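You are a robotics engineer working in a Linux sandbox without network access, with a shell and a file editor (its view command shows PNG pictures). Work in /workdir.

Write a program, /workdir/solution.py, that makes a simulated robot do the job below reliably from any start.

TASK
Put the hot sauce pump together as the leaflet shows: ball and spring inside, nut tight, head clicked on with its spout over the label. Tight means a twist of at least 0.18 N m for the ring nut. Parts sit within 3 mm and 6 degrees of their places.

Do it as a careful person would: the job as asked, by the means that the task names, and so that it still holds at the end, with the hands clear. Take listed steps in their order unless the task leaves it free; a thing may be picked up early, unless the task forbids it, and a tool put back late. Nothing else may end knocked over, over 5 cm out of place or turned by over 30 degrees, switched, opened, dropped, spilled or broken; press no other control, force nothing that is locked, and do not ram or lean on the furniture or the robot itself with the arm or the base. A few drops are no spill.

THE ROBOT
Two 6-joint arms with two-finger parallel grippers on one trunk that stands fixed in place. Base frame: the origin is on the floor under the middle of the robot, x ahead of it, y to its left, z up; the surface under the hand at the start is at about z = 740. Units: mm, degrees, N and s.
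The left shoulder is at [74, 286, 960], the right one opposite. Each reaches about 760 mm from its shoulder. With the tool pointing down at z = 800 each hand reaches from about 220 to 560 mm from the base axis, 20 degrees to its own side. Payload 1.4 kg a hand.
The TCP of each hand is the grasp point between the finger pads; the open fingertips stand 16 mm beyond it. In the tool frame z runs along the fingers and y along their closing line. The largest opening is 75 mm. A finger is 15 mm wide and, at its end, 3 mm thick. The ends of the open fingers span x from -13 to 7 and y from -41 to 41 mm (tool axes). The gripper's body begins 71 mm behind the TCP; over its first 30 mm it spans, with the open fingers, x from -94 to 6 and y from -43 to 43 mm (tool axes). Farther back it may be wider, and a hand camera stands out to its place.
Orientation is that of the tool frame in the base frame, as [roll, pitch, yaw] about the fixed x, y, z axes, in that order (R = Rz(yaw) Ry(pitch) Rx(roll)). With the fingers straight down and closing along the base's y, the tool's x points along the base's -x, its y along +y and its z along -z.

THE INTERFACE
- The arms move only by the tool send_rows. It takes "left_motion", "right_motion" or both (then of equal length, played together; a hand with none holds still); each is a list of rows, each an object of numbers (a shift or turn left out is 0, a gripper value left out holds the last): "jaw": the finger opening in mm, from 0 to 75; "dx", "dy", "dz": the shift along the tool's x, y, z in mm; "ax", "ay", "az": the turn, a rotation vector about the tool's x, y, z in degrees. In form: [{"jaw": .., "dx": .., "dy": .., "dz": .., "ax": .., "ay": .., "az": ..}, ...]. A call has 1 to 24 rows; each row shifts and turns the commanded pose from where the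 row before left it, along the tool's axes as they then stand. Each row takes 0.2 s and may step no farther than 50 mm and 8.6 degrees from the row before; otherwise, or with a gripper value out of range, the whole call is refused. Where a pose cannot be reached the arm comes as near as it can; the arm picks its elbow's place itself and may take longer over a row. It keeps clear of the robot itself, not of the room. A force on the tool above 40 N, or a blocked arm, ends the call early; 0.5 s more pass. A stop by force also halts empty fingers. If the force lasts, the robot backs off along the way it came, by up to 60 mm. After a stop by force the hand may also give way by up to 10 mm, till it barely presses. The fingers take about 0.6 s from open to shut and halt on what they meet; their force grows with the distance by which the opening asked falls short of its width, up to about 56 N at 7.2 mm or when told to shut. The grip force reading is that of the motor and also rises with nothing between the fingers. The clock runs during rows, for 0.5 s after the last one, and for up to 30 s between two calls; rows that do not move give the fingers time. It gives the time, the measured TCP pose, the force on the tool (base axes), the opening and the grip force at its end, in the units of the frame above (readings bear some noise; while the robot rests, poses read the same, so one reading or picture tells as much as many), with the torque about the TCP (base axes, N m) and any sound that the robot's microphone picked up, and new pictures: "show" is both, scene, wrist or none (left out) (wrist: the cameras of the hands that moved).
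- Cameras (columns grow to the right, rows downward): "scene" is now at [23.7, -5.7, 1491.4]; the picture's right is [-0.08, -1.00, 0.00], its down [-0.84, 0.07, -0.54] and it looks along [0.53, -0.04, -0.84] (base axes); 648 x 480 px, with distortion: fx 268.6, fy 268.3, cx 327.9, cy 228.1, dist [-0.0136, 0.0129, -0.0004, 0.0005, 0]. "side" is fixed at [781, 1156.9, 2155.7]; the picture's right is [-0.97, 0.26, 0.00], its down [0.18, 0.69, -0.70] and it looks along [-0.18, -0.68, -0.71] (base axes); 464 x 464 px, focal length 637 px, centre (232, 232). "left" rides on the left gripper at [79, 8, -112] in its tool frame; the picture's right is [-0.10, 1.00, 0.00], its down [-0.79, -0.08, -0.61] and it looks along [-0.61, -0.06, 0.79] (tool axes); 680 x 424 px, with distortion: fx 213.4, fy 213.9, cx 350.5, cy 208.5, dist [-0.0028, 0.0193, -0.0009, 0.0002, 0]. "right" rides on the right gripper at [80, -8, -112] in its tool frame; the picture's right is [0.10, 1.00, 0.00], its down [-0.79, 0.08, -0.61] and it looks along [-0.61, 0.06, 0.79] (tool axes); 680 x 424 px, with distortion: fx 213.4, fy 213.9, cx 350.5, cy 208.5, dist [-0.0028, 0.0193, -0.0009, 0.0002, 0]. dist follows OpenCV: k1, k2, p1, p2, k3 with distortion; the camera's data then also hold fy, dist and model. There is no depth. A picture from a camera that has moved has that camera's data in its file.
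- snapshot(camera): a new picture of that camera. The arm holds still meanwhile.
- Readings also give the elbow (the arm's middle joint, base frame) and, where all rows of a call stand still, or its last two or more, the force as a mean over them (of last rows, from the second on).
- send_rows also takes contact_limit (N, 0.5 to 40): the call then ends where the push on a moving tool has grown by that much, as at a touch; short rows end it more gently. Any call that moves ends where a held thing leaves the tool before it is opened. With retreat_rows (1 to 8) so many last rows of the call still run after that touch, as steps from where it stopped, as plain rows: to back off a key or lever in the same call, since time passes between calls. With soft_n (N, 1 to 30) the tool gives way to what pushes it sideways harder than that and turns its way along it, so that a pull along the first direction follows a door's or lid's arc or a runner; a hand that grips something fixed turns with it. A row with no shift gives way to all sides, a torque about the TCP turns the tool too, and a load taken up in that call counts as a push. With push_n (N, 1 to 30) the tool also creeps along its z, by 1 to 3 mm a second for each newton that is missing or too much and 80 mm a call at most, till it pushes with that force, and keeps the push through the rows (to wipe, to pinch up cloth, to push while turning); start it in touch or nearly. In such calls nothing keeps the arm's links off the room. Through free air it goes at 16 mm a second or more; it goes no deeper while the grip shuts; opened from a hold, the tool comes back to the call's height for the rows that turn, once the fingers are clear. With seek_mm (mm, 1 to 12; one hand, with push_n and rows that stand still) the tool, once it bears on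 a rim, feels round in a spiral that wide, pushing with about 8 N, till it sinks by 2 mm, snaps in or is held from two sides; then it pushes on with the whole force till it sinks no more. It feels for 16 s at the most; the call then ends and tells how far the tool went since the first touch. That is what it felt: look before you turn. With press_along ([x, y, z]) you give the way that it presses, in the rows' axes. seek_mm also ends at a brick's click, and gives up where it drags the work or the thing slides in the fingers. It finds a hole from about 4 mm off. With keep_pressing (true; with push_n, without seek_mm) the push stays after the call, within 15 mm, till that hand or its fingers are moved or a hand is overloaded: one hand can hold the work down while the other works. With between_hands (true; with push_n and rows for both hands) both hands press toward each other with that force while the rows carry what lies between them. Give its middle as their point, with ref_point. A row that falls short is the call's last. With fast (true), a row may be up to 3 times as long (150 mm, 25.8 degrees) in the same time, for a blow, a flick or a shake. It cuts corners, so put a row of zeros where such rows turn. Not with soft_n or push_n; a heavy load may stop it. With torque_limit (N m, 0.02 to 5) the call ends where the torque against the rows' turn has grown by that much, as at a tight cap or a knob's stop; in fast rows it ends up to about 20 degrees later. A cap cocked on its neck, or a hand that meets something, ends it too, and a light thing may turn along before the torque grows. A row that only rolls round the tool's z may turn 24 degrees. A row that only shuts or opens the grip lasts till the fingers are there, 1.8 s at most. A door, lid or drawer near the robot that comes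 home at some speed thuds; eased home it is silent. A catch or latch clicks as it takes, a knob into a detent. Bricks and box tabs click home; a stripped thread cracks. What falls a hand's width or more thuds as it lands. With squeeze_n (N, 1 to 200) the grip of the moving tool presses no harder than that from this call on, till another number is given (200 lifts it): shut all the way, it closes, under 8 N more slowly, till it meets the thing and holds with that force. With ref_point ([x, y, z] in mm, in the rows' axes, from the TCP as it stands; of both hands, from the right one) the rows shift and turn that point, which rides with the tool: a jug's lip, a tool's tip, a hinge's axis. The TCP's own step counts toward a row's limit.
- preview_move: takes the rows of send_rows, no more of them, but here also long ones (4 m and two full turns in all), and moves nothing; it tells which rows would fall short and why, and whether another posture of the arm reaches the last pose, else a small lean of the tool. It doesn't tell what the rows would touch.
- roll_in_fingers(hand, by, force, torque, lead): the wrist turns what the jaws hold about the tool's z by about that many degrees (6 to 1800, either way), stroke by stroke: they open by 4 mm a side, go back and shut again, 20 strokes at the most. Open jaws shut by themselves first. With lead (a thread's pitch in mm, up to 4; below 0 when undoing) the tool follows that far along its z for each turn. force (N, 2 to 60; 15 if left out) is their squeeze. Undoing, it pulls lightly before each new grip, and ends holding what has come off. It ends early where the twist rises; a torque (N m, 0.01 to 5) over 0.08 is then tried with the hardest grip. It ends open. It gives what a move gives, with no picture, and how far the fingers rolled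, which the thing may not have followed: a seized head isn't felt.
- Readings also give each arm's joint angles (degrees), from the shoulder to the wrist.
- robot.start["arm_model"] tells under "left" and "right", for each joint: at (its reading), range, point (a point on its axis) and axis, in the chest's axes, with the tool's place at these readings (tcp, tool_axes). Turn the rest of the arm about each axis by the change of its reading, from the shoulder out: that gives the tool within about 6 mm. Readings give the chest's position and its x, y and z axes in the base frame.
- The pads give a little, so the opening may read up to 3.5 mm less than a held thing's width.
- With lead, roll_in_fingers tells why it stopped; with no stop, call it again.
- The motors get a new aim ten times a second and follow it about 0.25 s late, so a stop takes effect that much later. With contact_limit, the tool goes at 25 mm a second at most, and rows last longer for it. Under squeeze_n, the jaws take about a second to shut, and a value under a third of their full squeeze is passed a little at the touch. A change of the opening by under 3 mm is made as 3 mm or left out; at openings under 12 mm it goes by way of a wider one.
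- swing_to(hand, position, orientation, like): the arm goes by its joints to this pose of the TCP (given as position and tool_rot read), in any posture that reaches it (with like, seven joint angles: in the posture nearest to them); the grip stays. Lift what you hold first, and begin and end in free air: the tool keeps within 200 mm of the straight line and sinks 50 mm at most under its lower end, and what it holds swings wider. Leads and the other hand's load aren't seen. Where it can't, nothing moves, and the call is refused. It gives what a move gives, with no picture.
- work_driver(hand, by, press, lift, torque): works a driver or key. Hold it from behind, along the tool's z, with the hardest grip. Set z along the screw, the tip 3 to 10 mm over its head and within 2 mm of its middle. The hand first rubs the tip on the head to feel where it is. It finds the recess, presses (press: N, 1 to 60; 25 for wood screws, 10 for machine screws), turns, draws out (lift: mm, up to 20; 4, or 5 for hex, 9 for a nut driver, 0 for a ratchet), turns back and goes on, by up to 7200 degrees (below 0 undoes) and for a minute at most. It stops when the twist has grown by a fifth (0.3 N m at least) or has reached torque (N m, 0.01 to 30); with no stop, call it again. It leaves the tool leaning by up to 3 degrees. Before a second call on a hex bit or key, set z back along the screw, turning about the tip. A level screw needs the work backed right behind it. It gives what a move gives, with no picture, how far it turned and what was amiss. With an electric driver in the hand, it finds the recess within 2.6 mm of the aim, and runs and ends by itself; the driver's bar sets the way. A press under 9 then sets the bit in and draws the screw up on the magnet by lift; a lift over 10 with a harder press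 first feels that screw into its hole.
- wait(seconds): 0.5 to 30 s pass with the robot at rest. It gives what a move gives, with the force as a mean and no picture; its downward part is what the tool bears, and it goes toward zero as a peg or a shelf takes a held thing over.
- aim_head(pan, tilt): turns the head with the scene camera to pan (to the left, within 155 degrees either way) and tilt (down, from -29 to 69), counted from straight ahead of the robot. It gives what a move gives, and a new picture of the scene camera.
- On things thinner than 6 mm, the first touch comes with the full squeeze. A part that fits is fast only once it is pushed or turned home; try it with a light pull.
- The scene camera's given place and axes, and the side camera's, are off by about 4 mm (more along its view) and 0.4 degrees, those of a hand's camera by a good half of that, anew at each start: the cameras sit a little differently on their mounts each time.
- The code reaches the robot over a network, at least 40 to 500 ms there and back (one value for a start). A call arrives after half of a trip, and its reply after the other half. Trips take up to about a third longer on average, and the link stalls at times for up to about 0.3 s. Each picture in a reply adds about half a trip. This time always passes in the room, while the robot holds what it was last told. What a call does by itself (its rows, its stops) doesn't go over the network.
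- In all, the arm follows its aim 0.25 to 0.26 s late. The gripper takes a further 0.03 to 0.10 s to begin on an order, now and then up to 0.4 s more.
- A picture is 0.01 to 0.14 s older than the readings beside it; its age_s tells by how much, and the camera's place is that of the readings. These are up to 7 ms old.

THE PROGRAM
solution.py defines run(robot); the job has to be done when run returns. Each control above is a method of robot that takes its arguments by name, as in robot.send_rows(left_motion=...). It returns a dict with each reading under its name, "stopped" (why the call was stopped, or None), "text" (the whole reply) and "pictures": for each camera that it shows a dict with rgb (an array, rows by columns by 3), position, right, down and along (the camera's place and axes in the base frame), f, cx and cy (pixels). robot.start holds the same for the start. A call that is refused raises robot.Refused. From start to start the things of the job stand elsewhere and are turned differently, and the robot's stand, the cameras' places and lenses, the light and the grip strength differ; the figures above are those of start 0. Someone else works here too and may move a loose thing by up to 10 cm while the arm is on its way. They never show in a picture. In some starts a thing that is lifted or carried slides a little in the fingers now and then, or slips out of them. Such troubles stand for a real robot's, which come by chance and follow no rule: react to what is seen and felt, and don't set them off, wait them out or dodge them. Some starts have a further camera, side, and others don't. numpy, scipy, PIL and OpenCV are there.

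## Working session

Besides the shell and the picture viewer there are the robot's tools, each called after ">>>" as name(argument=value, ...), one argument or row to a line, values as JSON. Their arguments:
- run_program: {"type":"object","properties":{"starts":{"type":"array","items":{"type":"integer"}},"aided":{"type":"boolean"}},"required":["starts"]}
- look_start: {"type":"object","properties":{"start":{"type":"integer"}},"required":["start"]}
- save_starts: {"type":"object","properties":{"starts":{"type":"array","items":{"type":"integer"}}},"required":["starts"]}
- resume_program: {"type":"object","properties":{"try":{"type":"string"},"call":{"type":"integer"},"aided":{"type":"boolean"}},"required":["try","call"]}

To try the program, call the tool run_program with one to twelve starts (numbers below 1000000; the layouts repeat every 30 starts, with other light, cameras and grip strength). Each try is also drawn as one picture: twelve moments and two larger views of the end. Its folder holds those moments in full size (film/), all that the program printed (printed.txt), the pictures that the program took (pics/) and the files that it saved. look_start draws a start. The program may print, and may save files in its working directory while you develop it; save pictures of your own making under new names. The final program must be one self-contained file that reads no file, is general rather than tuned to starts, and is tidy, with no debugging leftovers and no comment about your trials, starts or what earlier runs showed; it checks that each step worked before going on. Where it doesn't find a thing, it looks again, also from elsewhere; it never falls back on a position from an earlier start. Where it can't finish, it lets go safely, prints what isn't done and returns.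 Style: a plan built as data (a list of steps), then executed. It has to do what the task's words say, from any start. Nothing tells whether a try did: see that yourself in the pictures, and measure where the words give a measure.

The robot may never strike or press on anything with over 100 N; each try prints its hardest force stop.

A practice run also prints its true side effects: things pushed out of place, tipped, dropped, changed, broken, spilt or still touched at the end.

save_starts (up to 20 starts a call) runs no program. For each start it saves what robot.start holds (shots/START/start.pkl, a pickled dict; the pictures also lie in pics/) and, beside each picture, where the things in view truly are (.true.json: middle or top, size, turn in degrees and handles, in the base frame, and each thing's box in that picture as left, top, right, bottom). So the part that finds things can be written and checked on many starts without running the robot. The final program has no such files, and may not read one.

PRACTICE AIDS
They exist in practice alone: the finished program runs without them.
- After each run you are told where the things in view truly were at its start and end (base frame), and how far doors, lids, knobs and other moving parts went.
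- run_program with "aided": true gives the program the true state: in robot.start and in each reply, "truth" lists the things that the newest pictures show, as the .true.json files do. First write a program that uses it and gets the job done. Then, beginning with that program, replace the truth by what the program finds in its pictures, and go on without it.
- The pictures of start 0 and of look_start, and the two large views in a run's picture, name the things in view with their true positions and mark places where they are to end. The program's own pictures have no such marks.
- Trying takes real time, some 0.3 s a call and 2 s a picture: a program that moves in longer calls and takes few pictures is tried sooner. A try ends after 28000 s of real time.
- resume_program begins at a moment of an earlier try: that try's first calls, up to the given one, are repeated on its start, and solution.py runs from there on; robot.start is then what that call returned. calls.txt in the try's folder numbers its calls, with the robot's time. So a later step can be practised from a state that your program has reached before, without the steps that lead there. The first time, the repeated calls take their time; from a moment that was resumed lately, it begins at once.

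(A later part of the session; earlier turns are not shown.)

```bash
cd /workdir; cat src/f_world.py src/g_rig.py
```

```text
# --------------------------------------------------------------------------- what is known, as a Kalman filter
# Its state holds each arm's joint errors (lasting offsets, and play that changes with every move),
# each camera's seat on its hand, and each thing's pose on what carries it.

JOINT_OFFSET = np.array([1.0, 1.0, 1.0, 2.2, 2.2, 2.2])
JOINT_PLAY = np.array([0.18, 0.08, 0.08, 0.1, 0.1, 0.12])
CAMERA_SEAT = (2.2, 2.2, 2.2, 0.3, 0.3, 0.3)
ON_TABLE = (8.0, 8.0, 0.15, 0.1, 0.1, 4.0)
JOSTLED = np.array([5.0, 5.0, 0.05, 0.05, 0.05, 3.0])
SLID = np.array([2.0, 0.4, 3.0, 1.0, 6.0, 4.0])
GOOD_FIT = 0.36
GLIMPSE = 0.22
CLOSE_RANGE = 220.0     # within this the ball shows a plain outline too


def camera_of(hand):
    return hand + " camera"


@dataclass
class Node:
    slot: slice
    parent: str = None
    pose: np.ndarray = None


class World:
    def __init__(self):
        names = [camera_of(hand) for hand in HANDS] + list(KINDS)
        self.nodes = {hand: Node(slice(12 * i, 12 * i + 12)) for i, hand in enumerate(HANDS)}
        self.nodes.update({name: Node(slice(24 + 6 * i, 30 + 6 * i)) for i, name in enumerate(names)})
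        self.cov = np.diag(np.r_[JOINT_OFFSET, JOINT_PLAY, JOINT_OFFSET, JOINT_PLAY, np.ones(6 * len(names))] ** 2)
        self.joints = {}
        self.error = {hand: np.zeros(12) for hand in HANDS}

    def known(self):
        return [name for name in KINDS if self.root(name) in HANDS or self.nodes[self.root(name)].pose is not None]

    def standing(self):
        return [name for name in self.known() if self.root(name) not in HANDS]

    def held_by(self, hand):
        return next((name for name in self.known() if self.nodes[name].parent == hand), None)

    def root(self, name):
        parent = self.nodes[name].parent
        return name if parent is None else self.root(parent)

    def posture(self, hand):
        return self.joints[hand] + self.error[hand][:6] + self.error[hand][6:]

    def pose(self, name):
        if name is None:
            return np.eye(4)
        if name in HANDS:
            return tool_pose(name, self.posture(name))
        return self.pose(self.nodes[name].parent) @ self.nodes[name].pose

    def put(self, name, pose, spread, parent=None):
        """Set a pose anew, given in the base frame, with spreads along and about its parent's axes."""
        node = self.nodes[name]
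        node.parent, node.pose = parent, inverse(self.pose(parent)) @ pose
        self.cov[node.slot, :] = self.cov[:, node.slot] = 0
        self.loosen(name, spread)

    def loosen(self, name, spread):
        slot = self.nodes[name].slot
        self.cov[slot, slot] += np.diag(np.square(spread)) if np.ndim(spread) == 1 else spread

    def slacken(self, name, size=1.0):
        """Allow for an arm having bent, or for a thing having slid in the fingers or been jostled where it stands."""
        node = self.nodes[name]
        if name in HANDS:
            self.loosen(name, size * np.r_[np.zeros(6), 2.5 * JOINT_PLAY])
        elif node.parent in HANDS:
            about_tcp = np.eye(6)
            about_tcp[:3, 3:] = np.radians(np.cross(np.eye(3), node.pose[:3, 3] - 8 * Z)).T
            self.loosen(name, about_tcp @ np.diag(np.square(size * SLID)) @ about_tcp.T)
        else:
            self.loosen(name, size * JOSTLED)

    def forget(self, name):
        self.nodes[name].parent = self.nodes[name].pose = None

    def adopt(self, other):
        self.nodes, self.cov, self.error = other.nodes, other.cov, other.error

    def arm_moved(self, hand, joints, shaken=False, drift=0.008):
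        travel = np.abs(joints - self.joints.get(hand, joints))
        kept = np.r_[np.ones(6), np.exp(-(travel + 2.0 * shaken) / 0.4)]
        slot = self.nodes[hand].slot
        self.joints[hand] = joints
        self.error[hand] *= kept
        self.cov[slot, :] *= kept[:, None]
        self.cov[:, slot] *= kept
        play = np.sqrt(JOINT_PLAY ** 2 * (1 - kept[6:] ** 2) + 0.02 ** 2)
        self.loosen(hand, np.r_[np.full(6, drift * math.sqrt(travel.sum())), play])

    def revisit(self, shot):
        """Take the arm to stand as it stood for an earlier picture."""
        self.arm_moved(shot.hand, shot.joints, drift=0.0)

    def camera_at(self, shot):
        return tool_pose(shot.hand, shot.joints + self.error[shot.hand][:6]) @ self.nodes[camera_of(shot.hand)].pose

    def motion(self, name, point):
        """How a point that rides on a node shifts and turns with each element of the state."""
        rates = np.zeros((6, len(self.cov)))
        while name is not None:
            node = self.nodes[name]
            if name in HANDS:
                for i, (place, axes) in enumerate(joint_frames(name, self.posture(name))):
                    axis = joint_sign(name, i) * axes[:, JOINT_AXIS[i]]
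                    column = np.r_[np.radians(np.cross(axis, point - place)), axis]
                    rates[:, node.slot.start + i] = rates[:, node.slot.start + 6 + i] = column
            else:
                axes, lever = self.pose(node.parent)[:3, :3], point - self.pose(name)[:3, 3]
                rates[:, node.slot] = np.block([[axes, np.radians(np.cross(axes.T, lever)).T], [0 * axes, axes]])
            name = node.parent
        return rates

    def seen_from(self, name, observer):
        """A node's pose in another's frame, and how that is nudged by each element of the state."""
        pose, base = self.pose(name), self.pose(observer)
        rates = self.motion(name, pose[:3, 3]) - self.motion(observer, pose[:3, 3])
        return inverse(base) @ pose, np.kron(np.eye(2), base[:3, :3].T) @ rates

    def blockers(self, camera, name):
        """The other things that may stand in the line of sight to this one."""
        eye = self.pose(camera)
        target = carry(inverse(eye) @ self.pose(name), Z * KINDS[name].height / 2)
        found = []
        for other in self.known():
            pose = inverse(eye) @ self.pose(other)
            middle = carry(pose, Z * KINDS[other].height / 2)
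            nearest = target * np.clip(middle @ target / (target @ target), 0, 1)
            sizes = [math.hypot(KINDS[n].radius, KINDS[n].height / 2) for n in (name, other)]
            if other != name and norm(middle - nearest) < sum(sizes):
                found.append((KINDS[other].shape, inverse(pose)))
        return found

    def fit(self, view, hand, name, shape=None):
        """Fit a thing where it is expected in a hand's picture."""
        expected, rates = self.seen_from(name, camera_of(hand))
        blockers = [] if shape else self.blockers(camera_of(hand), name)
        spread = rates @ self.cov @ rates.T + self.doubt(name, expected)
        shapes = [shape or KINDS[name].shape]
        if name == BALL and norm(expected[:3, 3]) < CLOSE_RANGE:
            shapes.append(Shape(shapes[0].solids))
        return max((fit_shape(view, each, expected, spread, blockers) for each in shapes), key=lambda fit: fit.score)

    def absorb(self, hand, name, fit):
        """Take in a fit that was made just now."""
        expected, rates = self.seen_from(name, camera_of(hand))
        spread = rates @ self.cov @ rates.T + self.doubt(name, expected)
        gain = self.cov @ rates.T @ np.linalg.inv(np.eye(6) + fit.weight @ spread)
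        change = gain @ fit.pull
        self.cov -= gain @ fit.weight @ rates @ self.cov
        self.cov = (self.cov + self.cov.T) / 2
        for key, node in self.nodes.items():
            if key in HANDS:
                self.error[key] += change[node.slot]
            elif node.pose is not None:
                node.pose = nudged(node.pose, change[node.slot])

    def doubt(self, name, pose):
        """Covariance of the errors that remain in a fit however many edges it has. They grow with the range,
        and are greater for a small thing half hidden by the fingers."""
        distance, ray = norm(pose[:3, 3]), unit(pose[:3, 3])
        across, along, turned = max(distance, 120) / 900, distance / 350, 0.15
        if self.nodes[name].parent in HANDS and name not in BULKY:
            across, along, turned = (0.8, 7.0, 3.0) if KINDS[name].shape.tint is WIRY else (0.3, 3.0, 1.5)
        doubt = np.diag(np.repeat([across, turned], 3) ** 2)
        doubt[:3, :3] += np.outer(ray, ray) * along ** 2
        return doubt


# --------------------------------------------------------------------------- moving the arms
# Postures are true joint angles; the motors are told them less the joint offsets known so far.
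# The joints stick, so moves that must end accurately carry a fading shake that frees them.

STIFFNESS = np.array([1.4, 1.4, 1.4, 0.175, 0.175, 0.175])     # N m a degree
SHAKE = np.array([0.6, 1.5, -1.5, 1.4, 1.1, 2.2])
ROW_NAMES = ("dx", "dy", "dz", "ax", "ay", "az")
ROWS_A_CALL = 24
OPEN = 75.0


class Trouble(Exception):
    """A step did not go as it should."""


def between(a, b, share):
    return nudged(a, share * gap(b, a))


class Rig:
    def __init__(self, robot, world):
        self.robot, self.world = robot, world
        self.reply, self.aim, self.goal, self.trim = None, {}, {}, {hand: np.zeros(6) for hand in HANDS}
        self.sounds = ""
        self.take(robot.start)
        for hand in HANDS:
            self.lose_aim(hand)

    def take(self, reply, shaken=None):
        self.reply = reply
        self.sounds += reply.get("text", "").partition("heard:")[2].partition("\n")[0]
        for hand in HANDS:
            self.world.arm_moved(hand, np.delete(np.array(reply[hand + "_joint angles"], float), 2), hand == shaken)
        return reply

    def width(self, hand):
        return self.reply[hand + "_width"]

    def target(self, hand):
        """The tool pose that the arm was last sent to."""
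        return tool_pose(hand, self.goal[hand])

    def read_pose(self, hand):
        axes = Rotation.from_euler("xyz", self.reply[hand + "_tool_rot"], degrees=True).as_matrix()
        return frame(self.reply[hand + "_position"], axes)

    def lose_aim(self, hand):
        """After a move that the robot ended by itself, carry on from where the arm stands."""
        self.aim[hand] = tool_pose(hand, self.world.joints[hand])
        self.goal[hand] = self.world.posture(hand)

    def motor_angles(self, hand, postures):
        return np.clip(postures - self.world.error[hand][:6] + self.trim[hand], JOINT_LOW + 0.5, JOINT_HIGH - 0.5)

    def play(self, hand, postures, extra=0.0, jaw=None, shaken=False, **options):
        """Send one row for each posture, with extra degrees on top of each."""
        postures = np.array(postures)
        rows = []
        for pose in tool_pose(hand, self.motor_angles(hand, postures) + extra):
            step = inverse(self.aim[hand]) @ pose
            count = math.ceil(max(norm(step[:3, 3]) / 48, norm(turn_of(step)) / 8.3, 0.1))
            for share in np.arange(count):
                part = inverse(between(np.eye(4), step, share / count)) @ between(np.eye(4), step, (share + 1) / count)
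                rows.append(dict(zip(ROW_NAMES, map(float, np.r_[part[:3, 3], turn_of(part)]))))
            self.aim[hand] = pose
        self.goal[hand] = postures[-1]
        if jaw is not None:
            rows[0]["jaw"] = float(jaw)
        show = options.pop("show", "none")
        for first in range(0, len(rows), ROWS_A_CALL):
            last = first + ROWS_A_CALL >= len(rows)
            reply = self.robot.send_rows(**{hand + "_motion": rows[first:first + ROWS_A_CALL]}, **options,
                                         show=show if last else "none")
            self.take(reply, hand if shaken else None)
            if reply["stopped"]:
                self.lose_aim(hand)
                raise Trouble(f"the {hand} arm stopped: {reply['stopped']}")
        return reply

    def hold(self, hand, count=1, **options):
        """Rows that leave the aim where it is."""
        row = {"dz": 0.0} if "jaw" not in options else {"jaw": float(options.pop("jaw"))}
        return self.take(self.robot.send_rows(**{hand + "_motion": [row] * count}, **options))

    def set_jaw(self, hand, opening, **options):
        self.hold(hand, 3, jaw=np.clip(opening, 0, OPEN), **options)

    def anchor(self, hand):
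        """Tell the robot the aim outright, so that later rows start from a known pose."""
        angles = self.motor_angles(hand, self.goal[hand])
        pose = tool_pose(hand, angles)
        try:
            self.take(self.robot.swing_to(
                hand=hand, position=pose[:3, 3].tolist(), like=np.insert(angles, 2, 0.0).tolist(),
                orientation=Rotation.from_matrix(pose[:3, :3]).as_euler("xyz", degrees=True).tolist()))
            self.aim[hand] = pose
        except self.robot.Refused:
            pass

    def line_to(self, hand, pose, pace):
        """Postures along the straight line from the present goal to a tool pose."""
        start = self.target(hand)
        step = gap(pose, start)
        count = math.ceil(max(norm(step[:3]) / pace, norm(step[3:]) / (pace / 4), 0.1))
        postures = posture_for(hand, np.array([nudged(start, step * (i + 1) / count) for i in range(count)]))
        if room_in_joints(postures).min() < -2:
            raise Trouble(f"the {hand} arm cannot reach that far")
        return postures

    def glide(self, hand, pose, pace=12.0, **options):
        return self.play(hand, self.line_to(hand, pose, pace), **options)

    def ease(self, hand, pose, pace=6.0, shake=1.0, fade=14, force=(0, 0, 0), **options):
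        """Glide to a pose, exerting the force, under a shake that then fades out."""
        postures = self.line_to(hand, pose, pace)
        postures = np.r_[postures, np.tile(postures[-1], (fade + 1, 1))]
        left = np.arange(len(postures))[::-1]
        beat = np.where((left[:, None] + np.array([1, 0, 0, 0, 1, 1])) // 2 % 2, 1, -1)
        size = SHAKE + (0, max(0.0, math.sin(math.radians(postures[-1, 1])) - 0.4), 0, 0, 0, 0)
        extra = shake * size * beat * np.minimum(left / fade, 1)[:, None] ** 0.8
        return self.play(hand, postures, extra + self.yielding(hand, postures[-1], force), shaken=True, **options)

    def feel_down(self, hand):
        """Let the robot feel for the hole under what the hand holds."""
        down = -self.world.pose(hand)[2, :3]
        self.hold(hand, 3, push_n=8, seek_mm=5, press_along=down.tolist())
        self.lose_aim(hand)
        self.anchor(hand)

    def learn_sag(self, hand):
        """After an eased move in free air: aim off by part of what the joints still fall short."""
        short = self.goal[hand] - self.world.joints[hand] - self.world.error[hand][:6]
        step = np.clip(short, -1.5, 1.5) * (0.3 + 0.5 * short ** 2 / (short ** 2 + 0.3))
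        self.trim[hand] = np.clip(self.trim[hand] + step, -2.5, 2.5)

    def yielding(self, hand, posture, force):
        """Degrees by which to aim beyond a posture so that the TCP exerts this force."""
        tcp = tool_pose(hand, posture)[:3, 3]
        torques = [joint_sign(hand, i) * axes[:, JOINT_AXIS[i]] @ np.cross(tcp - place, force) / 1000
                   for i, (place, axes) in enumerate(joint_frames(hand, posture))]
        return torques / STIFFNESS
```

```bash
cd /workdir; cat src/h_plan.py
```

```text
# --------------------------------------------------------------------------- choosing grips, places and paths

HEADINGS = np.arange(0.0, 360.0, 5.0)
TILTS = np.r_[-135.0:-60:15, -60:0:10, 0:40:10, 38, 45, 50, 55, 60:136:15]
PLATFORM = Shape([Block(250, 480, 0, 895, at=frame((-80, 0, 0))), Round(70, 895, 1500)])
TABLE_FRONT = 215.0
SPOTS = np.array([(x, y, TABLE) for x in range(250, 560, 30) for y in range(-450, 361, 30)], float)
PARKED = np.array([-35.0, -10.0, 95.0, 70.0, 90.0, 0.0])
RAISED = np.array([0.0, 0.0, 72.0, 72.0, 90.0, 0.0])
HOVER = 45.0
LIFT = 35.0


@dataclass
class Move:
    """A way to take a thing and to put it down: the tool's pose on it as it is taken, and the tool's at the end."""
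    cost: float = math.inf
    hand: str = None
    pinch: Pinch = None
    grip: np.ndarray = None
    tool: np.ndarray = None

    def goal(self):
        return self.tool @ inverse(self.grip)


def cheapest(moves):
    return min([Move(), *moves], key=lambda move: move.cost)


def other_hand(hand):
    return HANDS[hand == HANDS[0]]


def reach_to(hand, points):
    return np.linalg.norm((points - SHOULDER[hand])[..., :2], axis=-1)


def is_lying(pose):
    return pose[2, 2] < 0.7


def on_table(pose):
    """The pose stood upright on the table."""
    return frame(flat(pose[:3, 3]) + TABLE * Z, swing_onto(pose[:3, 2], Z) @ pose[:3, :3])


def on_side(name):
    """The pose of a thing that lies with its middle over the origin."""
    height, tilt = KINDS[name].lying
    return frame((0, KINDS[name].height / 2, height), turn(tilt * X))


def pad_point(pinch):
    """The middle of the pads in the tool frame."""
    return np.array([np.interp(pinch.depth, (4, 10), (1.0, -2.5)), 0.0, FINGER_TIP - pinch.depth])


def grips_for(pinch):
    """Tool poses in a thing's frame, for each heading and tilt."""
    pad, axes = pad_point(pinch), pointing(HEADINGS[:, None], TILTS)
    height = np.maximum(pinch.height, pinch.floor - (axes @ (FINGER_CORNERS - pad).T)[..., 2, :].min(-1))
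    return frames(height[..., None] * Z - axes @ pad, axes)


def rim_grips():
    """Tool poses in the jar's frame that take it by a wall."""
    kind, grips = KINDS[JAR], []
    pot = kind.shape.solids[0]
    half = np.array([pot.half_x, pot.half_y, 0]) - pot.wall / 2
    for out, along in ((X, Y), (-X, Y), (Y, X), (-Y, X)):
        for share, way, tilt in itertools.product(np.arange(-0.6, 0.7, 0.2), (1, -1), (-15, 0, 15, 30, 45, 55, 65, 75)):
            axes = pointing(bearing(way * along), tilt)
            grips.append(frame(half * (out + share * along) + kind.pinch.height * Z - axes @ pad_point(kind.pinch), axes))
    return np.array(grips)


def wide_opening(pinch):
    return min(OPEN, pinch.width + max(26, 42 - pinch.width))


def thing_spheres(name, pose):
    """Spheres that cover a thing at this pose."""
    kind = KINDS[name]
    if name == LID:
        spheres = [(x, y, 8, 14) for x in (-46, -23, 0, 23, 46) for y in (-66, -44, -22, 0, 22, 44, 66)]
    elif name == JAR:
        spheres = [(x, y, z, 13) for x in np.linspace(-44, 44, 5) for y in np.linspace(-64, 64, 7) for z in (10, 35, 100)]
    elif name == HEAD:
        spheres = [(0, 0, 15, 20)] + [(0, y, 14, 14) for y in (-30, -52, -74, -94)]
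    else:
        r = min(kind.radius, kind.height / 2)
        ring = spokes(6) * (kind.radius - r) if kind.radius > r + 3 else np.zeros((1, 3))
        spheres = [(x, y, z, r) for x, y, _ in ring for z in np.linspace(r, kind.height - r, int(kind.height / r))]
    spheres = np.array(spheres, float)
    return np.c_[carry(pose, spheres[:, :3]), spheres[:, 3]]


def room_around(spheres, obstacles):
    """The least distance from the spheres to the obstacles."""
    return min([math.inf] + [(shape.distance(carry(inverse(pose), spheres[:, :3])) - spheres[:, 3]).min()
                             for shape, pose, _ in obstacles])


def spaced(hand, stops, pace=26.0):
    """Postures on the way through the stops, a row's length apart."""
    path = [stops[0]]
    for a, b in zip(stops, stops[1:]):
        fine = tool_pose(hand, a + np.linspace(0, 1, 9)[:, None] * (b - a))
        steps = np.abs([gap(p, q) for p, q in zip(fine, fine[1:])]).sum(0)
        count = math.ceil(max(norm(steps[:3]) / pace, norm(steps[3:]) / 6.5, np.abs(b - a).max() / 7))
        path += [a + (b - a) * (i + 1) / count for i in range(count)]
    return np.array(path + [stops[-1]])


class Planner:
    def __init__(self, world):
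        self.world = world
        self.shunned = {}       # the space in which each lost bulky thing may now stand

    def obstacle(self, name, pose=None):
        """A thing's shape, pose and outer radius."""
        kind = KINDS[name]
        return kind.shape, self.world.pose(name) if pose is None else pose, math.hypot(kind.radius, kind.height)

    def obstacles(self, without=None):
        standing = [name for name in self.world.standing() if name != without]
        return [(PLATFORM, np.eye(4), math.inf), *self.shunned.values(), *map(self.obstacle, standing)]

    def clearance(self, hand, postures, spheres, obstacles, other_posture=PARKED):
        """The least distance from the arm and its spheres to the table, the obstacles and the other arm."""
        centres, radii = arm_spheres(hand, postures, spheres)
        room = centres[..., 2] - TABLE
        for shape, pose, reach in obstacles:
            near = np.linalg.norm(centres - pose[:3, 3], axis=-1) < reach + radii + 40
            if near.any():
                room[near] = np.minimum(room[near], shape.distance(carry(inverse(pose), centres[near])))
        for centre, radius in zip(*arm_spheres(other_hand(hand), other_posture, np.array([(-20, 0, -90, 125.0)]))):
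            room = np.minimum(room, np.linalg.norm(centres - centre, axis=-1) - radius)
        return (room - radii).min(-1)

    def costs(self, hand, tools, rise, opening, obstacles, allowed=True):
        """The cost of each tool pose, which must also work when raised and when drawn back."""
        variants = [tools, frames(tools[..., :3, 3] + rise * Z, tools[..., :3, :3])]
        variants += [tools @ frame(-back * Z) for back in (HOVER / 2, HOVER)]
        postures = posture_for(hand, np.stack(variants, -3))
        room = room_in_joints(postures).min(-1)
        cost = np.full(room.shape, np.inf)
        able = (room > 3.5) & allowed
        if able.any():
            spheres = hand_spheres(opening)
            spheres[spheres[:, 2] > 5, 3] -= 4
            clear = self.clearance(hand, postures[able], spheres, obstacles)
            least = np.minimum(clear.min(-1), 16)
            wrist = np.abs(postures[able][:, 0] - JOINT_ZERO)
            fair = 60 / np.minimum(room[able], 20) + wrist[:, 4] / 12 + wrist[:, 5] / 40
            fair += 40 / np.maximum(least + 0.2 * np.minimum(clear.mean(-1), 16), 1)
            cost[able] = np.where(least > 2, fair, np.inf)
        return cost

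    def best_move(self, name, pose, goals, rise=LIFT, steepest=180.0):
        """The cheapest way to take a thing from a pose to one of the goals."""
        kind, obstacles, moves = KINDS[name], self.obstacles(name), []
        pinch = kind.side_pinch if is_lying(pose) else kind.pinch
        grips, opening = grips_for(pinch), wide_opening(pinch)

        def level(at):
            return np.abs((at @ grips)[..., 2, 1]) < (0.1 if is_lying(at) else 1.0)

        for hand in HANDS:
            lean = np.degrees(np.arccos(np.clip(-(pose @ grips)[..., 2, 2], -1, 1)))
            pick = lean / 5 + self.costs(hand, pose @ grips, LIFT, opening, obstacles + [self.obstacle(name, pose)],
                                         level(pose) & (np.abs(TILTS) <= steepest) & (lean < 80))
            for goal in goals if np.isfinite(pick).any() else ():
                useful = np.isfinite(pick) if kind.symmetry else np.isfinite(pick).any(0)
                place = self.costs(hand, goal @ grips, rise, opening, obstacles, useful & level(goal))
                spun = np.indices(place.shape)[0] if kind.symmetry else np.broadcast_to(place.argmin(0), place.shape)
                total = pick + np.take_along_axis(place, spun, 0)
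                i, j = np.unravel_index(total.argmin(), total.shape)
                moves.append(Move(total[i, j], hand, pinch, grips[i, j], goal @ grips[spun[i, j], j]))
        return cheapest(moves)

    def free_spots(self, name, hands, reserved=(), lying=False):
        """Lists of poses in which a thing may be put at one free place each, the handiest places first."""
        kind, obstacles = KINDS[name], self.obstacles(name) + list(reserved)
        room = np.min([shape.distance(carry(inverse(pose), SPOTS + z * Z)) for shape, pose, _ in obstacles for z in (7, 100)], 0)
        stretch = np.min([np.abs(reach_to(hand, SPOTS) - 320) for hand in hands], 0)
        cost = np.linalg.norm(SPOTS - self.world.pose(name)[:3, 3], axis=1) / 250 + (stretch / 70) ** 2
        stance, period = (on_side(name), 360) if lying else (np.eye(4), kind.symmetry or 1)
        taken = []
        for spot in SPOTS[np.argsort(cost + 150 / np.clip(room, 1, 110))]:
            if all(norm(spot - other) > 40 for other in taken) and len(taken) < 40:
                poses = [frame(spot, turn(yaw * Z)) @ stance for yaw in np.arange(0, period, 30)]
                footprints = [thing_spheres(name, pose) for pose in poses]
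                poses = [pose for pose, spheres in zip(poses, footprints)
                         if (spheres[:, 0] - spheres[:, 3]).min() > TABLE_FRONT and room_around(spheres, obstacles) > 22]
                if poses:
                    taken.append(spot)
                    yield poses

    def relay(self, name, hands, onward=lambda pose: 0.0, reserved=()):
        """The best move to a free place near these hands; onward gives the cost of going on from there.
        A lying thing is stood up, or else laid where it can be stood up from."""
        pose = self.world.pose(name)

        def search(lying, further):
            moves = []
            for goals in self.free_spots(name, hands, reserved, lying):
                for some in [[goal] for goal in goals] if lying else [goals]:
                    move = self.best_move(name, pose, some)
                    if move.hand:
                        move.cost += min(further(move.goal()), 100.0) + 0.4 * len(moves)
                        moves.append(move)
                if sum(move.cost < 100 for move in moves) >= 4:
                    break
            return cheapest(moves)

        move = search(False, onward)
        if move.hand or not is_lying(pose):
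            return move
        upright = [goals[0] for goals in itertools.islice(self.free_spots(name, hands, reserved), 5)]
        return search(True, lambda laid: self.best_move(name, laid, upright).cost)

    def resting_place(self, hand, name):
        """A pose on the table to which a hand can bring what it holds."""
        held, obstacles = self.world.nodes[name].pose, self.obstacles()
        for lying in (False, True) if KINDS[name].lying else (False,):
            for goals in self.free_spots(name, [hand], lying=lying):
                spins = (0,) if KINDS[name].symmetry else HEADINGS
                goals = np.array([goal @ frame(axes=turn(spin * Z)) for goal in goals for spin in spins])
                costs = self.costs(hand, goals @ inverse(held), LIFT, OPEN, obstacles)
                if np.isfinite(costs.min()):
                    return goals[costs.argmin()]
        raise Trouble(f"there is no place to put the {name} down")

    def vantages(self, hand, name, tool):
        """Tool poses near this one at which the hand's camera has bare table behind the held thing, the best first."""
        nodes, obstacles, kind = self.world.nodes, self.obstacles(), KINDS[name]
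        tools = frames(tool[:3, 3] + np.concatenate([r * spokes(12) for r in (50, 90, 130)]), tool[:3, :3])
        costs = self.costs(hand, tools, 0, OPEN, obstacles)
        for i, pose in enumerate(tools):
            eye, middle = (pose @ nodes[camera_of(hand)].pose)[:3, 3], carry(pose @ nodes[name].pose, kind.height / 2 * Z)
            stretch = np.linspace(1, (eye[2] - TABLE) / (eye[2] - middle[2]), 12)[:, None]
            sight = np.c_[eye + stretch * (middle - eye), stretch * min(kind.radius + 6, 60 if name in BULKY else 30)]
            clutter = max(-room_around(sight, obstacles), TABLE_FRONT + sight[-1, 3] - sight[-1, 0], 0)
            costs[i] += norm(pose[:3, 3] - tool[:3, 3]) / 40 + clutter / 2
        found = []
        for pose in tools[np.argsort(costs)[:np.isfinite(costs).sum()]]:
            if all(norm(pose[:3, 3] - other[:3, 3]) > 80 for other in found):
                found.append(pose)
        return found[:3] or [tool]

    def jar_path(self):
        """The stops on the jar's cheapest way to where an arm can stand over it, and the parts in that way."""
        pose, others = self.world.pose(JAR), [name for name in self.world.standing() if name != JAR]
        body = thing_spheres(JAR, frame(axes=pose[:3, :3]))
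        shifts = np.stack(np.mgrid[-480:61:15, -330:331:15], -1)
        places = pose[:3, 3] + np.dstack([shifts, np.zeros(shifts.shape[:2])])
        centres = places[:, :, None] + body[:, :3]
        room = np.array([(shape.distance(carry(inverse(at), centres)) - body[:, 3]).min(-1)
                         for shape, at, _ in map(self.obstacle, others)])
        start = np.argwhere(~shifts.any(-1))[0]
        hits = room < np.minimum(20, room[:, start[0], start[1]] - 1)[:, None, None]
        crowds = room < np.where([is_lying(self.world.pose(name)) for name in others], 130, 40)[:, None, None]
        prices = np.array([math.inf if KINDS[name].pinch is None else 1.5 + (name in BULKY) for name in others])
        nearer, farther = np.sort([reach_to(hand, places) for hand in HANDS], 0)
        comfort = np.maximum(nearer - 350, 0) / 25 + 4 * step_up(farther, 455, 20)
        fit = (nearer > 250) & (nearer < 405) & ((centres[..., 0] - body[:, 3]).min(-1) > TABLE_FRONT)
        best = (math.inf, None, None)
        for end in np.argwhere(fit):
            for stops in ([start, end], [start, (end[0], start[1]), end], [start, (start[0], end[1]), end]):
                line = np.concatenate([np.linspace(a, b, 30) for a, b in zip(stops, stops[1:])])
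                cells = line.round().astype(int)
                blocking = hits[:, cells[:, 0], cells[:, 1]].any(1)
                blocking |= crowds[:, end[0], end[1]] & np.isfinite(prices) & (end != start).any()
                steps = 15 * np.linalg.norm(np.diff(line, axis=0), axis=1)
                length = steps @ (1 + np.maximum(nearer[cells[1:, 0], cells[1:, 1]] - 520, 0) / 40)
                cost = comfort[tuple(end)] + length / 120 + 0.6 * (length > 0) * len(stops) + prices[blocking].sum()
                if cost < best[0]:
                    best = (cost, [places[tuple(stop)] for stop in stops], list(itertools.compress(others, blocking)))
        if best[1] is None:
            raise Trouble("the jar cannot be brought within reach")
        return best[1:]

    def best_drag(self, end):
        """The best grip on the jar's wall for sliding it toward a place, and how far that grip takes it."""
        pose, grips, pinch, moves = self.world.pose(JAR), rim_grips(), KINDS[JAR].pinch, []
        way, obstacles = flat(end - pose[:3, 3]), self.obstacles(JAR)
        levers = grips[:, :3, 3] @ pose[:3, :3].T
        awkward = np.abs(np.cross(unit(way), levers)[:, 2]) / 25 - levers @ unit(way) / 40 + 12 * (1 + grips[:, 2, 2])
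        for hand in HANDS:
            cost = self.costs(hand, pose @ grips, 0, wide_opening(pinch), obstacles + [self.obstacle(JAR)])
            for share in (0.25, 0.5, 0.75, 1.0):
                there = moved(pose, share * way) @ grips
                cost = np.maximum(cost, self.costs(hand, there, 0, wide_opening(pinch), obstacles, np.isfinite(cost)))
                i = (cost + awkward).argmin()
                moves.append(Move(cost[i] + awkward[i] + 30 * (1 - share), hand, pinch, grips[i], there[i]))
        return cheapest(moves)

    def exits(self, hand, posture):
        """Ways out of a posture, as lists of stops: straight up for a stretch, then some way toward the raised posture."""
        pose = tool_pose(hand, posture)
        rises = posture_for(hand, frames(pose[:3, 3] + np.arange(30, 181, 30)[:, None] * Z, pose[:3, :3]))
        stops = [posture, *itertools.takewhile(lambda rise: room_in_joints(rise) > 0, rises)]
        return [stops[:count] + [stops[count - 1] + share * (RAISED - stops[count - 1]) * (0, 1, 1, 1, 0.5, 0)]
                for count in range(1, len(stops) + 1) for share in (0, 0.15, 0.3, 0.55, 1)]

    def route(self, hand, start, end, opening):
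        """Postures that lead from start to end, as directly as leaves room."""
        held, spheres, obstacles = self.world.held_by(hand), hand_spheres(opening), self.obstacles()
        if held:
            spheres = np.r_[spheres, thing_spheres(held, self.world.nodes[held].pose)]
        ends, other = np.array([start, end]), self.world.posture(other_hand(hand))
        at_ends = np.minimum(self.clearance(hand, ends, spheres, obstacles, other), 28) - 3

        def spare(stops):
            path = spaced(hand, stops)
            away = np.linalg.norm(tool_pose(hand, path)[:, None, :3, 3] - tool_pose(hand, ends)[:, :3, 3], axis=-1)
            needed = np.minimum((at_ends + 0.2 * away).min(1), 28)
            return min((self.clearance(hand, path, spheres, obstacles, other) - needed).min(), 0)

        def length(stops):
            return np.linalg.norm(np.diff(tool_pose(hand, spaced(hand, stops))[:, :3, 3], axis=0), axis=1).sum()

        best, most = [start, end], spare([start, end])
        if most < 0:
            leaving, arriving = ([(length(way), spare(way), way) for way in self.exits(hand, posture)] for posture in ends)
            pairs = sorted(itertools.product(leaving, arriving), key=lambda pair: pair[0][0] + pair[1][0])
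            for (_, out_spare, out), (_, in_spare, into) in pairs:
                if min(out_spare, in_spare) > most:
                    room = min(out_spare, in_spare, spare([out[-1], into[-1]]))
                    if room > most:
                        best, most = out + into[::-1], room
        if most < -12:
            raise Trouble(f"there is no free way for the {hand} arm")
        return spaced(hand, best)[1:]
```

```bash
cd /workdir; cat src/i_eyes.py src/k_scout.py src/n_main.py
```

```text
# --------------------------------------------------------------------------- looking

TRACKING_RANGE = 430.0


class Eyes:
    def __init__(self, rig, world):
        self.rig, self.world = rig, world
        self.finger_fits = dict.fromkeys(HANDS, 0)
        self.view, self.scores, self.open_view = None, {}, {}
        self.ignored = {LEAFLET}
        for hand in HANDS:
            picture = rig.reply["pictures"][hand]
            axes = Rotation.from_matrix(np.c_[picture["right"], picture["down"], picture["along"]]).as_matrix()
            seat = inverse(rig.read_pose(hand)) @ frame(picture["position"], axes)
            world.put(camera_of(hand), world.pose(hand) @ seat, CAMERA_SEAT, hand)

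    def develop(self, hand):
        """The hand's picture in the latest reply, with its own gripper left out."""
        world, opening = self.world, self.rig.width(hand)
        view = View(self.rig.reply["pictures"][hand])
        if self.finger_fits[hand] < 4 and opening > 70:
            fit = world.fit(view, hand, hand, finger_outline(opening))
            if fit.score > 0.55:
                world.absorb(hand, hand, fit)
                self.finger_fits[hand] += 1
        view.cover([carry(inverse(world.nodes[camera_of(hand)].pose), hull) for hull in gripper_hulls(opening)])
        if opening > 70:
            self.open_view[hand] = view
        return view

    def study(self, hand, ignore=None):
        """Bring what is known up to date from the latest picture; gives the score of each thing that it should show."""
        world = self.world
        self.view, self.scores = self.develop(hand), {}
        for name in world.known():
            distance = norm(world.seen_from(name, camera_of(hand))[0][:3, 3])
            if name not in self.ignored and name != ignore and distance < TRACKING_RANGE:
                self.track(hand, name)
        return self.scores

    def track(self, hand, name, closely=False):
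        """Fit a thing where it is expected; if it is loose and fits badly there, also a little way off.
        A held thing looks the same in every picture, so its fit counts only when asked for or when it has slid."""
        world, parent = self.world, self.world.nodes[name].parent
        fit, news = world.fit(self.view, hand, name), closely or parent != hand
        if fit.edges is None or fit.edges.share < 0.2:
            return
        if (fit.score < 0.68 or fit.surprise > 3.5) and parent not in KINDS:
            strict = world.cov.copy()
            steepness = unit(world.pose(camera_of(hand))[:3, 3] - world.pose(name)[:3, 3])[2]
            world.slacken(name, 1.0 if parent else min(steepness / 0.55, 1.0) ** 2)
            if parent != hand and max(self.scores.values(), default=0) < 0.68:
                world.slacken(hand)
            shifted = world.fit(self.view, hand, name)
            if shifted.score > max(fit.score + (0.08 if fit.surprise < 3.5 else -0.02), 0.48):
                fit, news = shifted, True
            else:
                world.cov = strict
        self.scores[name] = fit.score
        if news and fit.score > GOOD_FIT:
            world.absorb(hand, name, fit)

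    def look(self, hand):
        self.rig.hold(hand, show="wrist")
        return self.study(hand)


# --------------------------------------------------------------------------- going round and searching

# Heading toward the middle, reach, height, tilt and roll of the tool for a first look over the table.
SURVEY = ((-25, 300, 1000, 2, 0), (-12, 430, 1000, 14, 15), (20, 440, 1000, 15, -10),
          (22, 260, 1000, -2, 0), (45, 420, 1000, 12, -35), (55, 330, 980, 0, 35))
OUTLOOKS = [(heading, reach, height, np.interp(reach, (300, 540), (0, 35)), roll) for heading, reach, height, roll in
            itertools.product(range(-45, 76, 15), range(220, 541, 80), (905, 990), (-55, 0, 55))]
NEARBY = 170.0
SURE_FIT = 0.56


def outlook(hand, heading, reach, height, tilt, roll):
    m = MIRROR[hand]
    place = flat(SHOULDER[hand]) + reach * toward(m * heading) + height * Z
    return posture_for(hand, frame(place, pointing(m * heading, tilt) @ turn(m * roll * Z)))


class Scout:
    def __init__(self, robot):
        self.world = World()
        self.rig = Rig(robot, self.world)
        self.eyes = Eyes(self.rig, self.world)
        self.planner = Planner(self.world)
        self.finder = Finder(self.world)
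        self.last_seen = {}

    def note(self, *things):
        pass

    def travel(self, hand, posture, **options):
        rig = self.rig
        if room_in_joints(posture) < -2:
            raise Trouble(f"the {hand} arm cannot reach that far")
        rig.trim[hand] = np.zeros(6)
        rig.play(hand, self.planner.route(hand, rig.goal[hand], posture, rig.width(hand)), **options)

    def is_parked(self, hand):
        return np.abs(self.rig.goal[hand] - PARKED).max() < 5

    def park(self, hand):
        if not self.is_parked(hand):
            self.travel(hand, PARKED)
            self.rig.anchor(hand)

    def go_to(self, hand, pose):
        """Make way for a hand, take it to a pose and look from there."""
        self.park(other_hand(hand))
        self.travel(hand, posture_for(hand, pose))
        self.rig.anchor(hand)
        return self.settle(hand, pose, fade=8)

    def settle(self, hand, pose, ignore=None, **options):
        """Ease to a pose in free air and look from there."""
        self.rig.ease(hand, pose, show="wrist", **options)
        self.rig.learn_sag(hand)
        return self.eyes.study(hand, ignore)

    def tour(self, stops):
        """A picture from each of these hands and postures."""
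        shots = []
        for hand, posture in sorted(stops, key=lambda stop: (stop[0], stop[1][0])):
            self.park(other_hand(hand))
            if self.rig.width(hand) < OPEN - 3:
                self.rig.set_jaw(hand, OPEN)
            self.travel(hand, posture, show="wrist")
            self.eyes.study(hand)
            shots.append(Shot(hand, self.world.joints[hand], self.eyes.view))
        return shots

    def best_outlooks(self, points, count):
        """Hands and postures that between them see the points from close by and from several sides."""
        world, obstacles, stops, sight = self.world, self.planner.obstacles(), [], []
        for hand in HANDS:
            postures = np.array([outlook(hand, *entry) for entry in OUTLOOKS])
            postures = postures[room_in_joints(postures) > 5]
            for posture in postures[self.planner.clearance(hand, postures, hand_spheres(OPEN), obstacles) > 28]:
                camera = tool_pose(hand, posture) @ world.nodes[camera_of(hand)].pose
                ahead = carry(inverse(camera), points)
                seen = self.eyes.open_view[hand].shows(ahead)
                for name in world.standing():
                    back = inverse(world.pose(name))
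                    seen[seen] = KINDS[name].shape.depth(carry(back, camera[:3, 3]), carry(back, points[seen])) < 0.5
                stops.append((hand, posture))
                sight.append(seen * np.minimum(230 / np.linalg.norm(ahead, axis=1), 1) ** 2)
        chosen, sight, wanted = [], np.array(sight), np.ones(len(points))
        places = np.array([tool_pose(*stop)[:3, 3] for stop in stops])
        for _ in range(count):
            best = (sight @ wanted).argmax()
            chosen.append(stops[best])
            wanted = wanted * (1 - 0.7 * sight[best])
            sight[np.linalg.norm(places - places[best], axis=1) < 70] *= 0.1
        return chosen

    def lose(self, name):
        """Note that a thing, with all that it carries, is not where it was thought to be."""
        world = self.world
        self.last_seen[name] = place = world.pose(name)[:3, 3]
        if name == world.root(JAR):
            top = max(world.pose(part)[2, 3] + KINDS[part].height for part in world.known() if world.root(part) == name)
            self.planner.shunned[name] = (Shape([Round(195, TABLE, top)]), frame(flat(place)), math.inf)
        world.forget(name)

    def search(self, name):
        """Unless a thing is known, look for it: round its last place, then all over the table. Tells if it is known."""
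        world, shots = self.world, []
        likely = self.last_seen.get(name, world.pose(BOARD)[:3, 3] if BOARD in world.known() else None)
        for middle, radius, count in ((likely, NEARBY, 5), (TABLE * Z, math.inf, 14)):
            if name not in world.known() and middle is not None:
                cells = GROUND[:170:10, ::10].reshape(-1, 3) + 20 * Z
                cells = cells[np.linalg.norm((cells - middle)[:, :2], axis=1) < 0.7 * radius]
                shots += self.tour(self.best_outlooks(cells, count)) if len(cells) else []
                self.identify(name, shots, middle, radius)
        return name in world.known()

    def locate(self, name):
        if not self.search(name):
            raise Trouble(f"the {name} is nowhere to be seen")

    def identify(self, name, shots, middle=TABLE * Z, radius=math.inf):
        """Find a thing in the pictures; where they leave a doubt, closer ones are added to them."""
        found = self.finder.candidates(name, shots, middle, radius)
        self.note("found", name, found)
        rivals = [other for other in found if other.rating() > found[0].rating() - 0.12][:3]
        if found and (found[0].score < SURE_FIT or any(distinct(name, found[0].pose, other.pose) for other in rivals)):
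            places = np.array([carry(other.pose, KINDS[name].height / 2 * Z) for other in rivals])
            shots += self.tour(self.best_outlooks(places, 4))
            found = self.finder.candidates(name, shots, middle, radius)
            self.note("found", name, found)
        if found and found[0].score > GOOD_FIT + 0.05:
            self.finder.accept(name, found[0].pose, shots)
            self.planner.shunned.pop(name, None)
            if name == self.world.root(JAR):
                self.find_label(shots)

    def find_label(self, shots):
        """Turn the jar's frame so that the label is on its -y side."""
        world, vote = self.world, self.finder.label_vote(shots)
        if abs(vote) < 0.1:
            sides = carry(world.pose(JAR), [(0, -85, 65), (0, 85, 65)])
            vote = self.finder.label_vote(shots + self.tour(self.best_outlooks(sides, 4)))
        self.note("label vote", vote)
        if vote < 0:
            node = world.nodes[world.root(JAR)]
            node.pose = node.pose @ frame(axes=turn(180 * Z))

    def survey(self):
        rig = self.rig
        for hand in HANDS:
            rig.anchor(hand)
            rig.play(hand, spaced(hand, [rig.goal[hand], np.r_[PARKED[0], RAISED[1:]]]))
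            self.park(hand)
        shots = self.tour([(hand, outlook(hand, *entry)) for hand in HANDS for entry in SURVEY])
        for name in KINDS:
            if name == LEAFLET:
                for guess in self.finder.guesses(name, shots, TABLE * Z, math.inf)[:1]:
                    self.world.put(name, guess.pose, ON_TABLE)
            elif name not in self.world.known():
                self.identify(name, shots)
        for name in KINDS:
            if KINDS[name].pinch:
                self.locate(name)


# --------------------------------------------------------------------------- the job

ATTEMPTS = 6


@dataclass
class Step:
    what: str
    skill: callable
    fitting: Fitting = None


PLAN = [
    Step("find the parts", Worker.survey),
    Step("bring the jar within reach", Worker.fetch_jar),
    Step("put the lid on the jar", Worker.fit,
         Fitting(LID, JAR, mouth=118, play=1.0, way=(106,), further=(), seat=105)),
    Step("put the barrel into the lid", Worker.fit,
         Fitting(BARREL, LID, mouth=35, play=1.2, way=(22, 9, -3, -16), further=(-35, -55), seat=-71)),
    Step("drop the ball into the barrel", Worker.fit,
         Fitting(BALL, BARREL, mouth=108, play=2.0, way=(), further=(), seat=11, steepest=30)),
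    Step("put the spring into the barrel", Worker.fit,
         Fitting(SPRING, BARREL, mouth=109, play=1.0, way=(96,), further=(87,), seat=31)),
    Step("put the plunger into the barrel", Worker.fit,
         Fitting(PLUNGER, BARREL, mouth=109, play=0.7, way=(96, 84), further=(72,), seat=71)),
    Step("set the ring nut on the neck", Worker.fit,
         Fitting(NUT, LID, mouth=86, play=0.7, way=(70, 55, 38, 23), further=(), seat=25, guide=PLUNGER)),
    Step("tighten the ring nut", Worker.tighten),
    Step("put the portion collar over the rod", Worker.fit,
         Fitting(COLLAR, LID, mouth=86, play=0.8, way=(73, 56, 43), further=(37,), seat=37)),
    Step("click the head on", Worker.fit,
         Fitting(HEAD, LID, mouth=86, play=0.6, way=(73,), further=(), seat=66)),
    Step("turn the spout over the label", Worker.aim_spout),
    Step("take the hands away", Worker.clear_hands),
]


def carry_out(worker, step):
    """Try a step until it works, recovering in between; tells whether it did."""
    for attempt in range(ATTEMPTS):
        try:
            if attempt:
                worker.recover()
            step.skill(worker, *[step.fitting] if step.fitting else [])
            return True
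        except (Trouble, worker.rig.robot.Refused, ValueError) as trouble:
            print(f"{step.what}: {trouble}")
    return False


def run(robot):
    worker = Worker(robot)
    for index, step in enumerate(PLAN):
        if not carry_out(worker, step):
            print("Not done: " + "; ".join(step.what for step in PLAN[index:]) + ".")
            carry_out(worker, Step("let go and take the hands away", Worker.give_up))
            return
    print("The pump is together.")
```

```bash
cd /workdir; cat src/l_handling.py
```

```text
# --------------------------------------------------------------------------- taking, carrying and putting down

IN_HAND = (0.8, 0.25, 0.8, 0.6, 1.5, 1.0)
PUT_DOWN = (3.0, 3.0, 0.15, 0.1, 0.1, 3.0)
PICK_TOLERANCE = (1.8, 2.5, 1.6)
JAR_FRICTION = 6.0


def first_in_reach(hand, poses):
    return next((pose for pose in poses if room_in_joints(posture_for(hand, pose)) > 0), poses[-1])


class Handler(Scout):
    def __init__(self, robot):
        super().__init__(robot)
        self.pinch = dict.fromkeys(HANDS)

    def expect(self, hand, name):
        """Make sure that the latest picture, or one from close by, shows a thing where it should be."""
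        start = self.rig.target(hand)
        for shift in ((0, 0, 0), (12, 0, -10), (0, 10, -15)):
            if any(shift):
                self.settle(hand, start @ frame(shift), fade=6)
            if self.eyes.scores.get(name, 0) > GOOD_FIT:
                return
        self.give_lost(name)

    def give_lost(self, name):
        if self.world.nodes[name].parent is None:
            self.lose(name)
        raise Trouble(f"the {name} is not where it was")

    def holds(self, hand):
        pinch = self.pinch[hand]
        return pinch is not None and max(pinch.width - 5, 0.4 * pinch.width) < self.rig.width(hand) < pinch.width + 3.5

    def close_on(self, name, move):
        """Bring the open fingers round a thing, watching it, and shut them."""
        hand, rig, world = move.hand, self.rig, self.world

        def tool(back=0.0):
            return world.pose(name) @ move.grip @ frame(-back * Z)

        rig.set_jaw(hand, wide_opening(move.pinch))
        self.go_to(hand, tool(HOVER))
        self.expect(hand, name)
        self.settle(hand, tool(HOVER / 2), fade=10)
        self.expect(hand, name)
        for attempt in range(6):
            scores = self.settle(hand, tool(), shake=0.9)
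            miss = carry(inverse(world.pose(hand)), tool()[:3, 3])
            self.note("pick miss", miss)
            if scores.get(name, 1) < GLIMPSE:
                self.give_lost(name)
            if (np.abs(miss) < np.multiply(PICK_TOLERANCE, 1 + 0.15 * attempt + (name == JAR))).all():
                break
        self.pinch[hand] = move.pinch
        rig.set_jaw(hand, 0, squeeze_n=move.pinch.squeeze)
        rig.hold(hand, 2)
        self.note("grip", rig.width(hand), rig.reply[hand + "_grip_force"])
        if not self.holds(hand):
            raise Trouble(f"the fingers did not close on the {name}")

    def pick(self, name, move):
        hand, rig, world = move.hand, self.rig, self.world
        self.close_on(name, move)
        pose, tool = world.pose(name), world.pose(hand)
        off_middle = carry(inverse(tool) @ pose, move.pinch.height * Z)[1]
        world.put(name, moved(pose, -off_middle * tool[:3, 1]), IN_HAND, hand)
        self.lift(hand, name)

    def lift(self, hand, name):
        """Raise the held thing straight up, until it is clear of all that it was in or on."""
        world, foot = self.world, self.world.pose(name)[:3, 3]
        tops = [world.pose(other)[2, 3] + KINDS[other].height for other in world.standing()
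                if norm(flat(world.pose(other)[:3, 3] - foot)) < 20]
        rise = max([LIFT] + [top + 15 - foot[2] for top in tops])
        poses = [moved(self.rig.target(hand), share * rise * Z) for share in np.linspace(1, 0, 11)]
        self.settle(hand, first_in_reach(hand, poses), pace=4, fade=6)
        self.check_hold(hand, name)

    def check_hold(self, hand, name):
        if not self.holds(hand):
            raise Trouble(f"the {name} slipped out of the fingers")

    def inspect(self, hand, name, tool):
        """Look at the held thing from places near a tool pose until it shows how it sits in the fingers."""
        for vantage in self.planner.vantages(hand, name, tool):
            self.go_to(hand, vantage)
            self.check_hold(hand, name)
            for slack in (0.0, 1.5):
                strict = self.world.cov.copy()
                self.world.slacken(name, slack)
                self.eyes.track(hand, name, closely=True)
                if self.eyes.scores.get(name, 0) > GOOD_FIT or name == BALL:
                    return
                self.world.cov = strict
        raise Trouble(f"the {name} has slid in the fingers")

    def tool_for(self, hand, name, goal):
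        """The tool pose that brings the held thing to the goal."""
        return goal @ inverse(self.world.nodes[name].pose)

    def miss(self, name, goal):
        return gap(self.world.pose(name), goal)

    def withdraw(self, hand, distance=HOVER):
        """Draw the hand back along its fingers, or else straight up, and look."""
        start = self.rig.target(hand)
        ways = [start @ frame(-share * distance * Z) for share in (1, 0.6)] + [moved(start, 0.6 * distance * Z), start]
        self.rig.trim[hand] = np.zeros(6)
        return self.settle(hand, first_in_reach(hand, ways), pace=5, fade=4, shake=0.8)

    def let_go(self, hand, name, pose, spread, parent=None):
        """Open the fingers, draw back, and tell whether the thing is seen at this pose."""
        opening = wide_opening(self.pinch[hand])
        self.rig.set_jaw(hand, min(self.pinch[hand].width + 8, opening))
        self.rig.set_jaw(hand, opening)
        self.pinch[hand] = None
        self.world.put(name, pose, spread, parent)
        return self.withdraw(hand).get(name, 0) > GOOD_FIT

    def set_down(self, hand, name, goal):
        def above(height):
            return moved(goal, height * Z)

        self.go_to(hand, self.tool_for(hand, name, above(LIFT - 5)))
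        self.check_hold(hand, name)
        self.eyes.track(hand, name, closely=True)
        self.settle(hand, self.tool_for(hand, name, above(7)), fade=10)
        depth = 0.5
        for _ in range(2):
            self.rig.ease(hand, self.tool_for(hand, name, above(-depth)), pace=2, shake=0.7, fade=6, show="wrist")
            self.eyes.study(hand)
            self.note("set down", self.miss(name, goal))
            if self.miss(name, goal)[2] < 2:
                break
            depth += self.miss(name, goal)[2]
        if not self.let_go(hand, name, moved(goal, flat(self.miss(name, goal))), PUT_DOWN):
            self.expect(hand, name)

    def relay(self, name, hands, **options):
        """Stand a thing at a free place near these hands."""
        self.locate(name)
        move = self.planner.relay(name, hands, **options)
        if not move.hand:
            raise Trouble(f"neither hand can move the {name}")
        self.note("relay", name, move.hand, move.cost, move.goal()[:2, 3], angle_between(move.grip[:3, 2], -Z))
        self.pick(name, move)
        self.set_down(move.hand, name, move.goal())

    def drag_jar(self, end):
        """Slide the jar toward a place, as far as one grip on its wall takes it."""
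        rig, world, move = self.rig, self.world, self.planner.best_drag(end)
        if not move.hand:
            raise Trouble("neither hand can reach the jar")
        hand = move.hand
        self.note("drag", hand, move.cost, move.grip[:3, 3], angle_between(move.grip[:3, 2], -Z), move.goal()[:2, 3])
        self.close_on(JAR, move)
        start, grip = world.pose(hand), inverse(world.pose(hand)) @ world.pose(JAR)
        way = flat(move.goal()[:3, 3] - world.pose(JAR)[:3, 3])
        count, lag = math.ceil(norm(way) / 45), np.zeros(3)
        for share in np.minimum(np.arange(1, count + 2) / count, 1):
            pose = moved(start, share * way)
            force = JAR_FRICTION * unit(way) + 2 * Z + 0.2 * lag
            rig.ease(hand, pose, pace=5, shake=0.6, fade=2, force=force)
            world.put(JAR, on_table(world.pose(hand) @ grip), ON_TABLE)
            behind = flat(gap(pose, world.pose(hand)))
            self.note("dragged", gap(pose, world.pose(hand)), force, rig.reply[hand + "_wrist_force"])
            lag += behind
            if norm(behind) > 45 or norm(lag) > 80 or not self.holds(hand):
                break
        rig.goal[hand] = world.posture(hand)
        rig.ease(hand, rig.target(hand), fade=8)
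        if not self.let_go(hand, JAR, on_table(world.pose(hand) @ grip), ON_TABLE):
            self.expect(hand, JAR)

    def fetch_jar(self):
        """Bring the jar to where an arm can stand over it; parts in its way are stood aside first."""
        for _ in range(12):
            self.locate(JAR)
            pose = self.world.pose(JAR)
            stops, blocking = self.planner.jar_path()
            self.note("jar path", np.array(stops)[:, :2].tolist(), blocking)
            ahead = [stop for stop in stops if norm(stop - pose[:3, 3]) > 20]
            if not ahead:
                return
            if blocking:
                lane = [self.planner.obstacle(JAR, frame(place, pose[:3, :3]))
                        for a, b in zip(stops, stops[1:]) for place in np.linspace(a, b, int(norm(b - a) / 30) + 2)]
                self.relay(blocking[0], HANDS, reserved=lane)
            else:
                self.drag_jar(ahead[0])
        raise Trouble("the jar does not come within reach")

    def recover(self):
        """After trouble: put down what is still held, and take the hands out of the way."""
        for hand in HANDS:
            name = self.world.held_by(hand)
            self.rig.hold(hand)
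            if name and self.holds(hand):
                self.rig.anchor(hand)
                self.lift(hand, name)
                self.set_down(hand, name, self.planner.resting_place(hand, name))
            elif not self.is_parked(hand):
                if name:
                    self.lose(name)
                if self.pinch[hand]:
                    self.rig.set_jaw(hand, max(wide_opening(self.pinch[hand]), self.rig.width(hand) + 8))
                self.pinch[hand] = None
                self.withdraw(hand)
                self.rig.anchor(hand)
```

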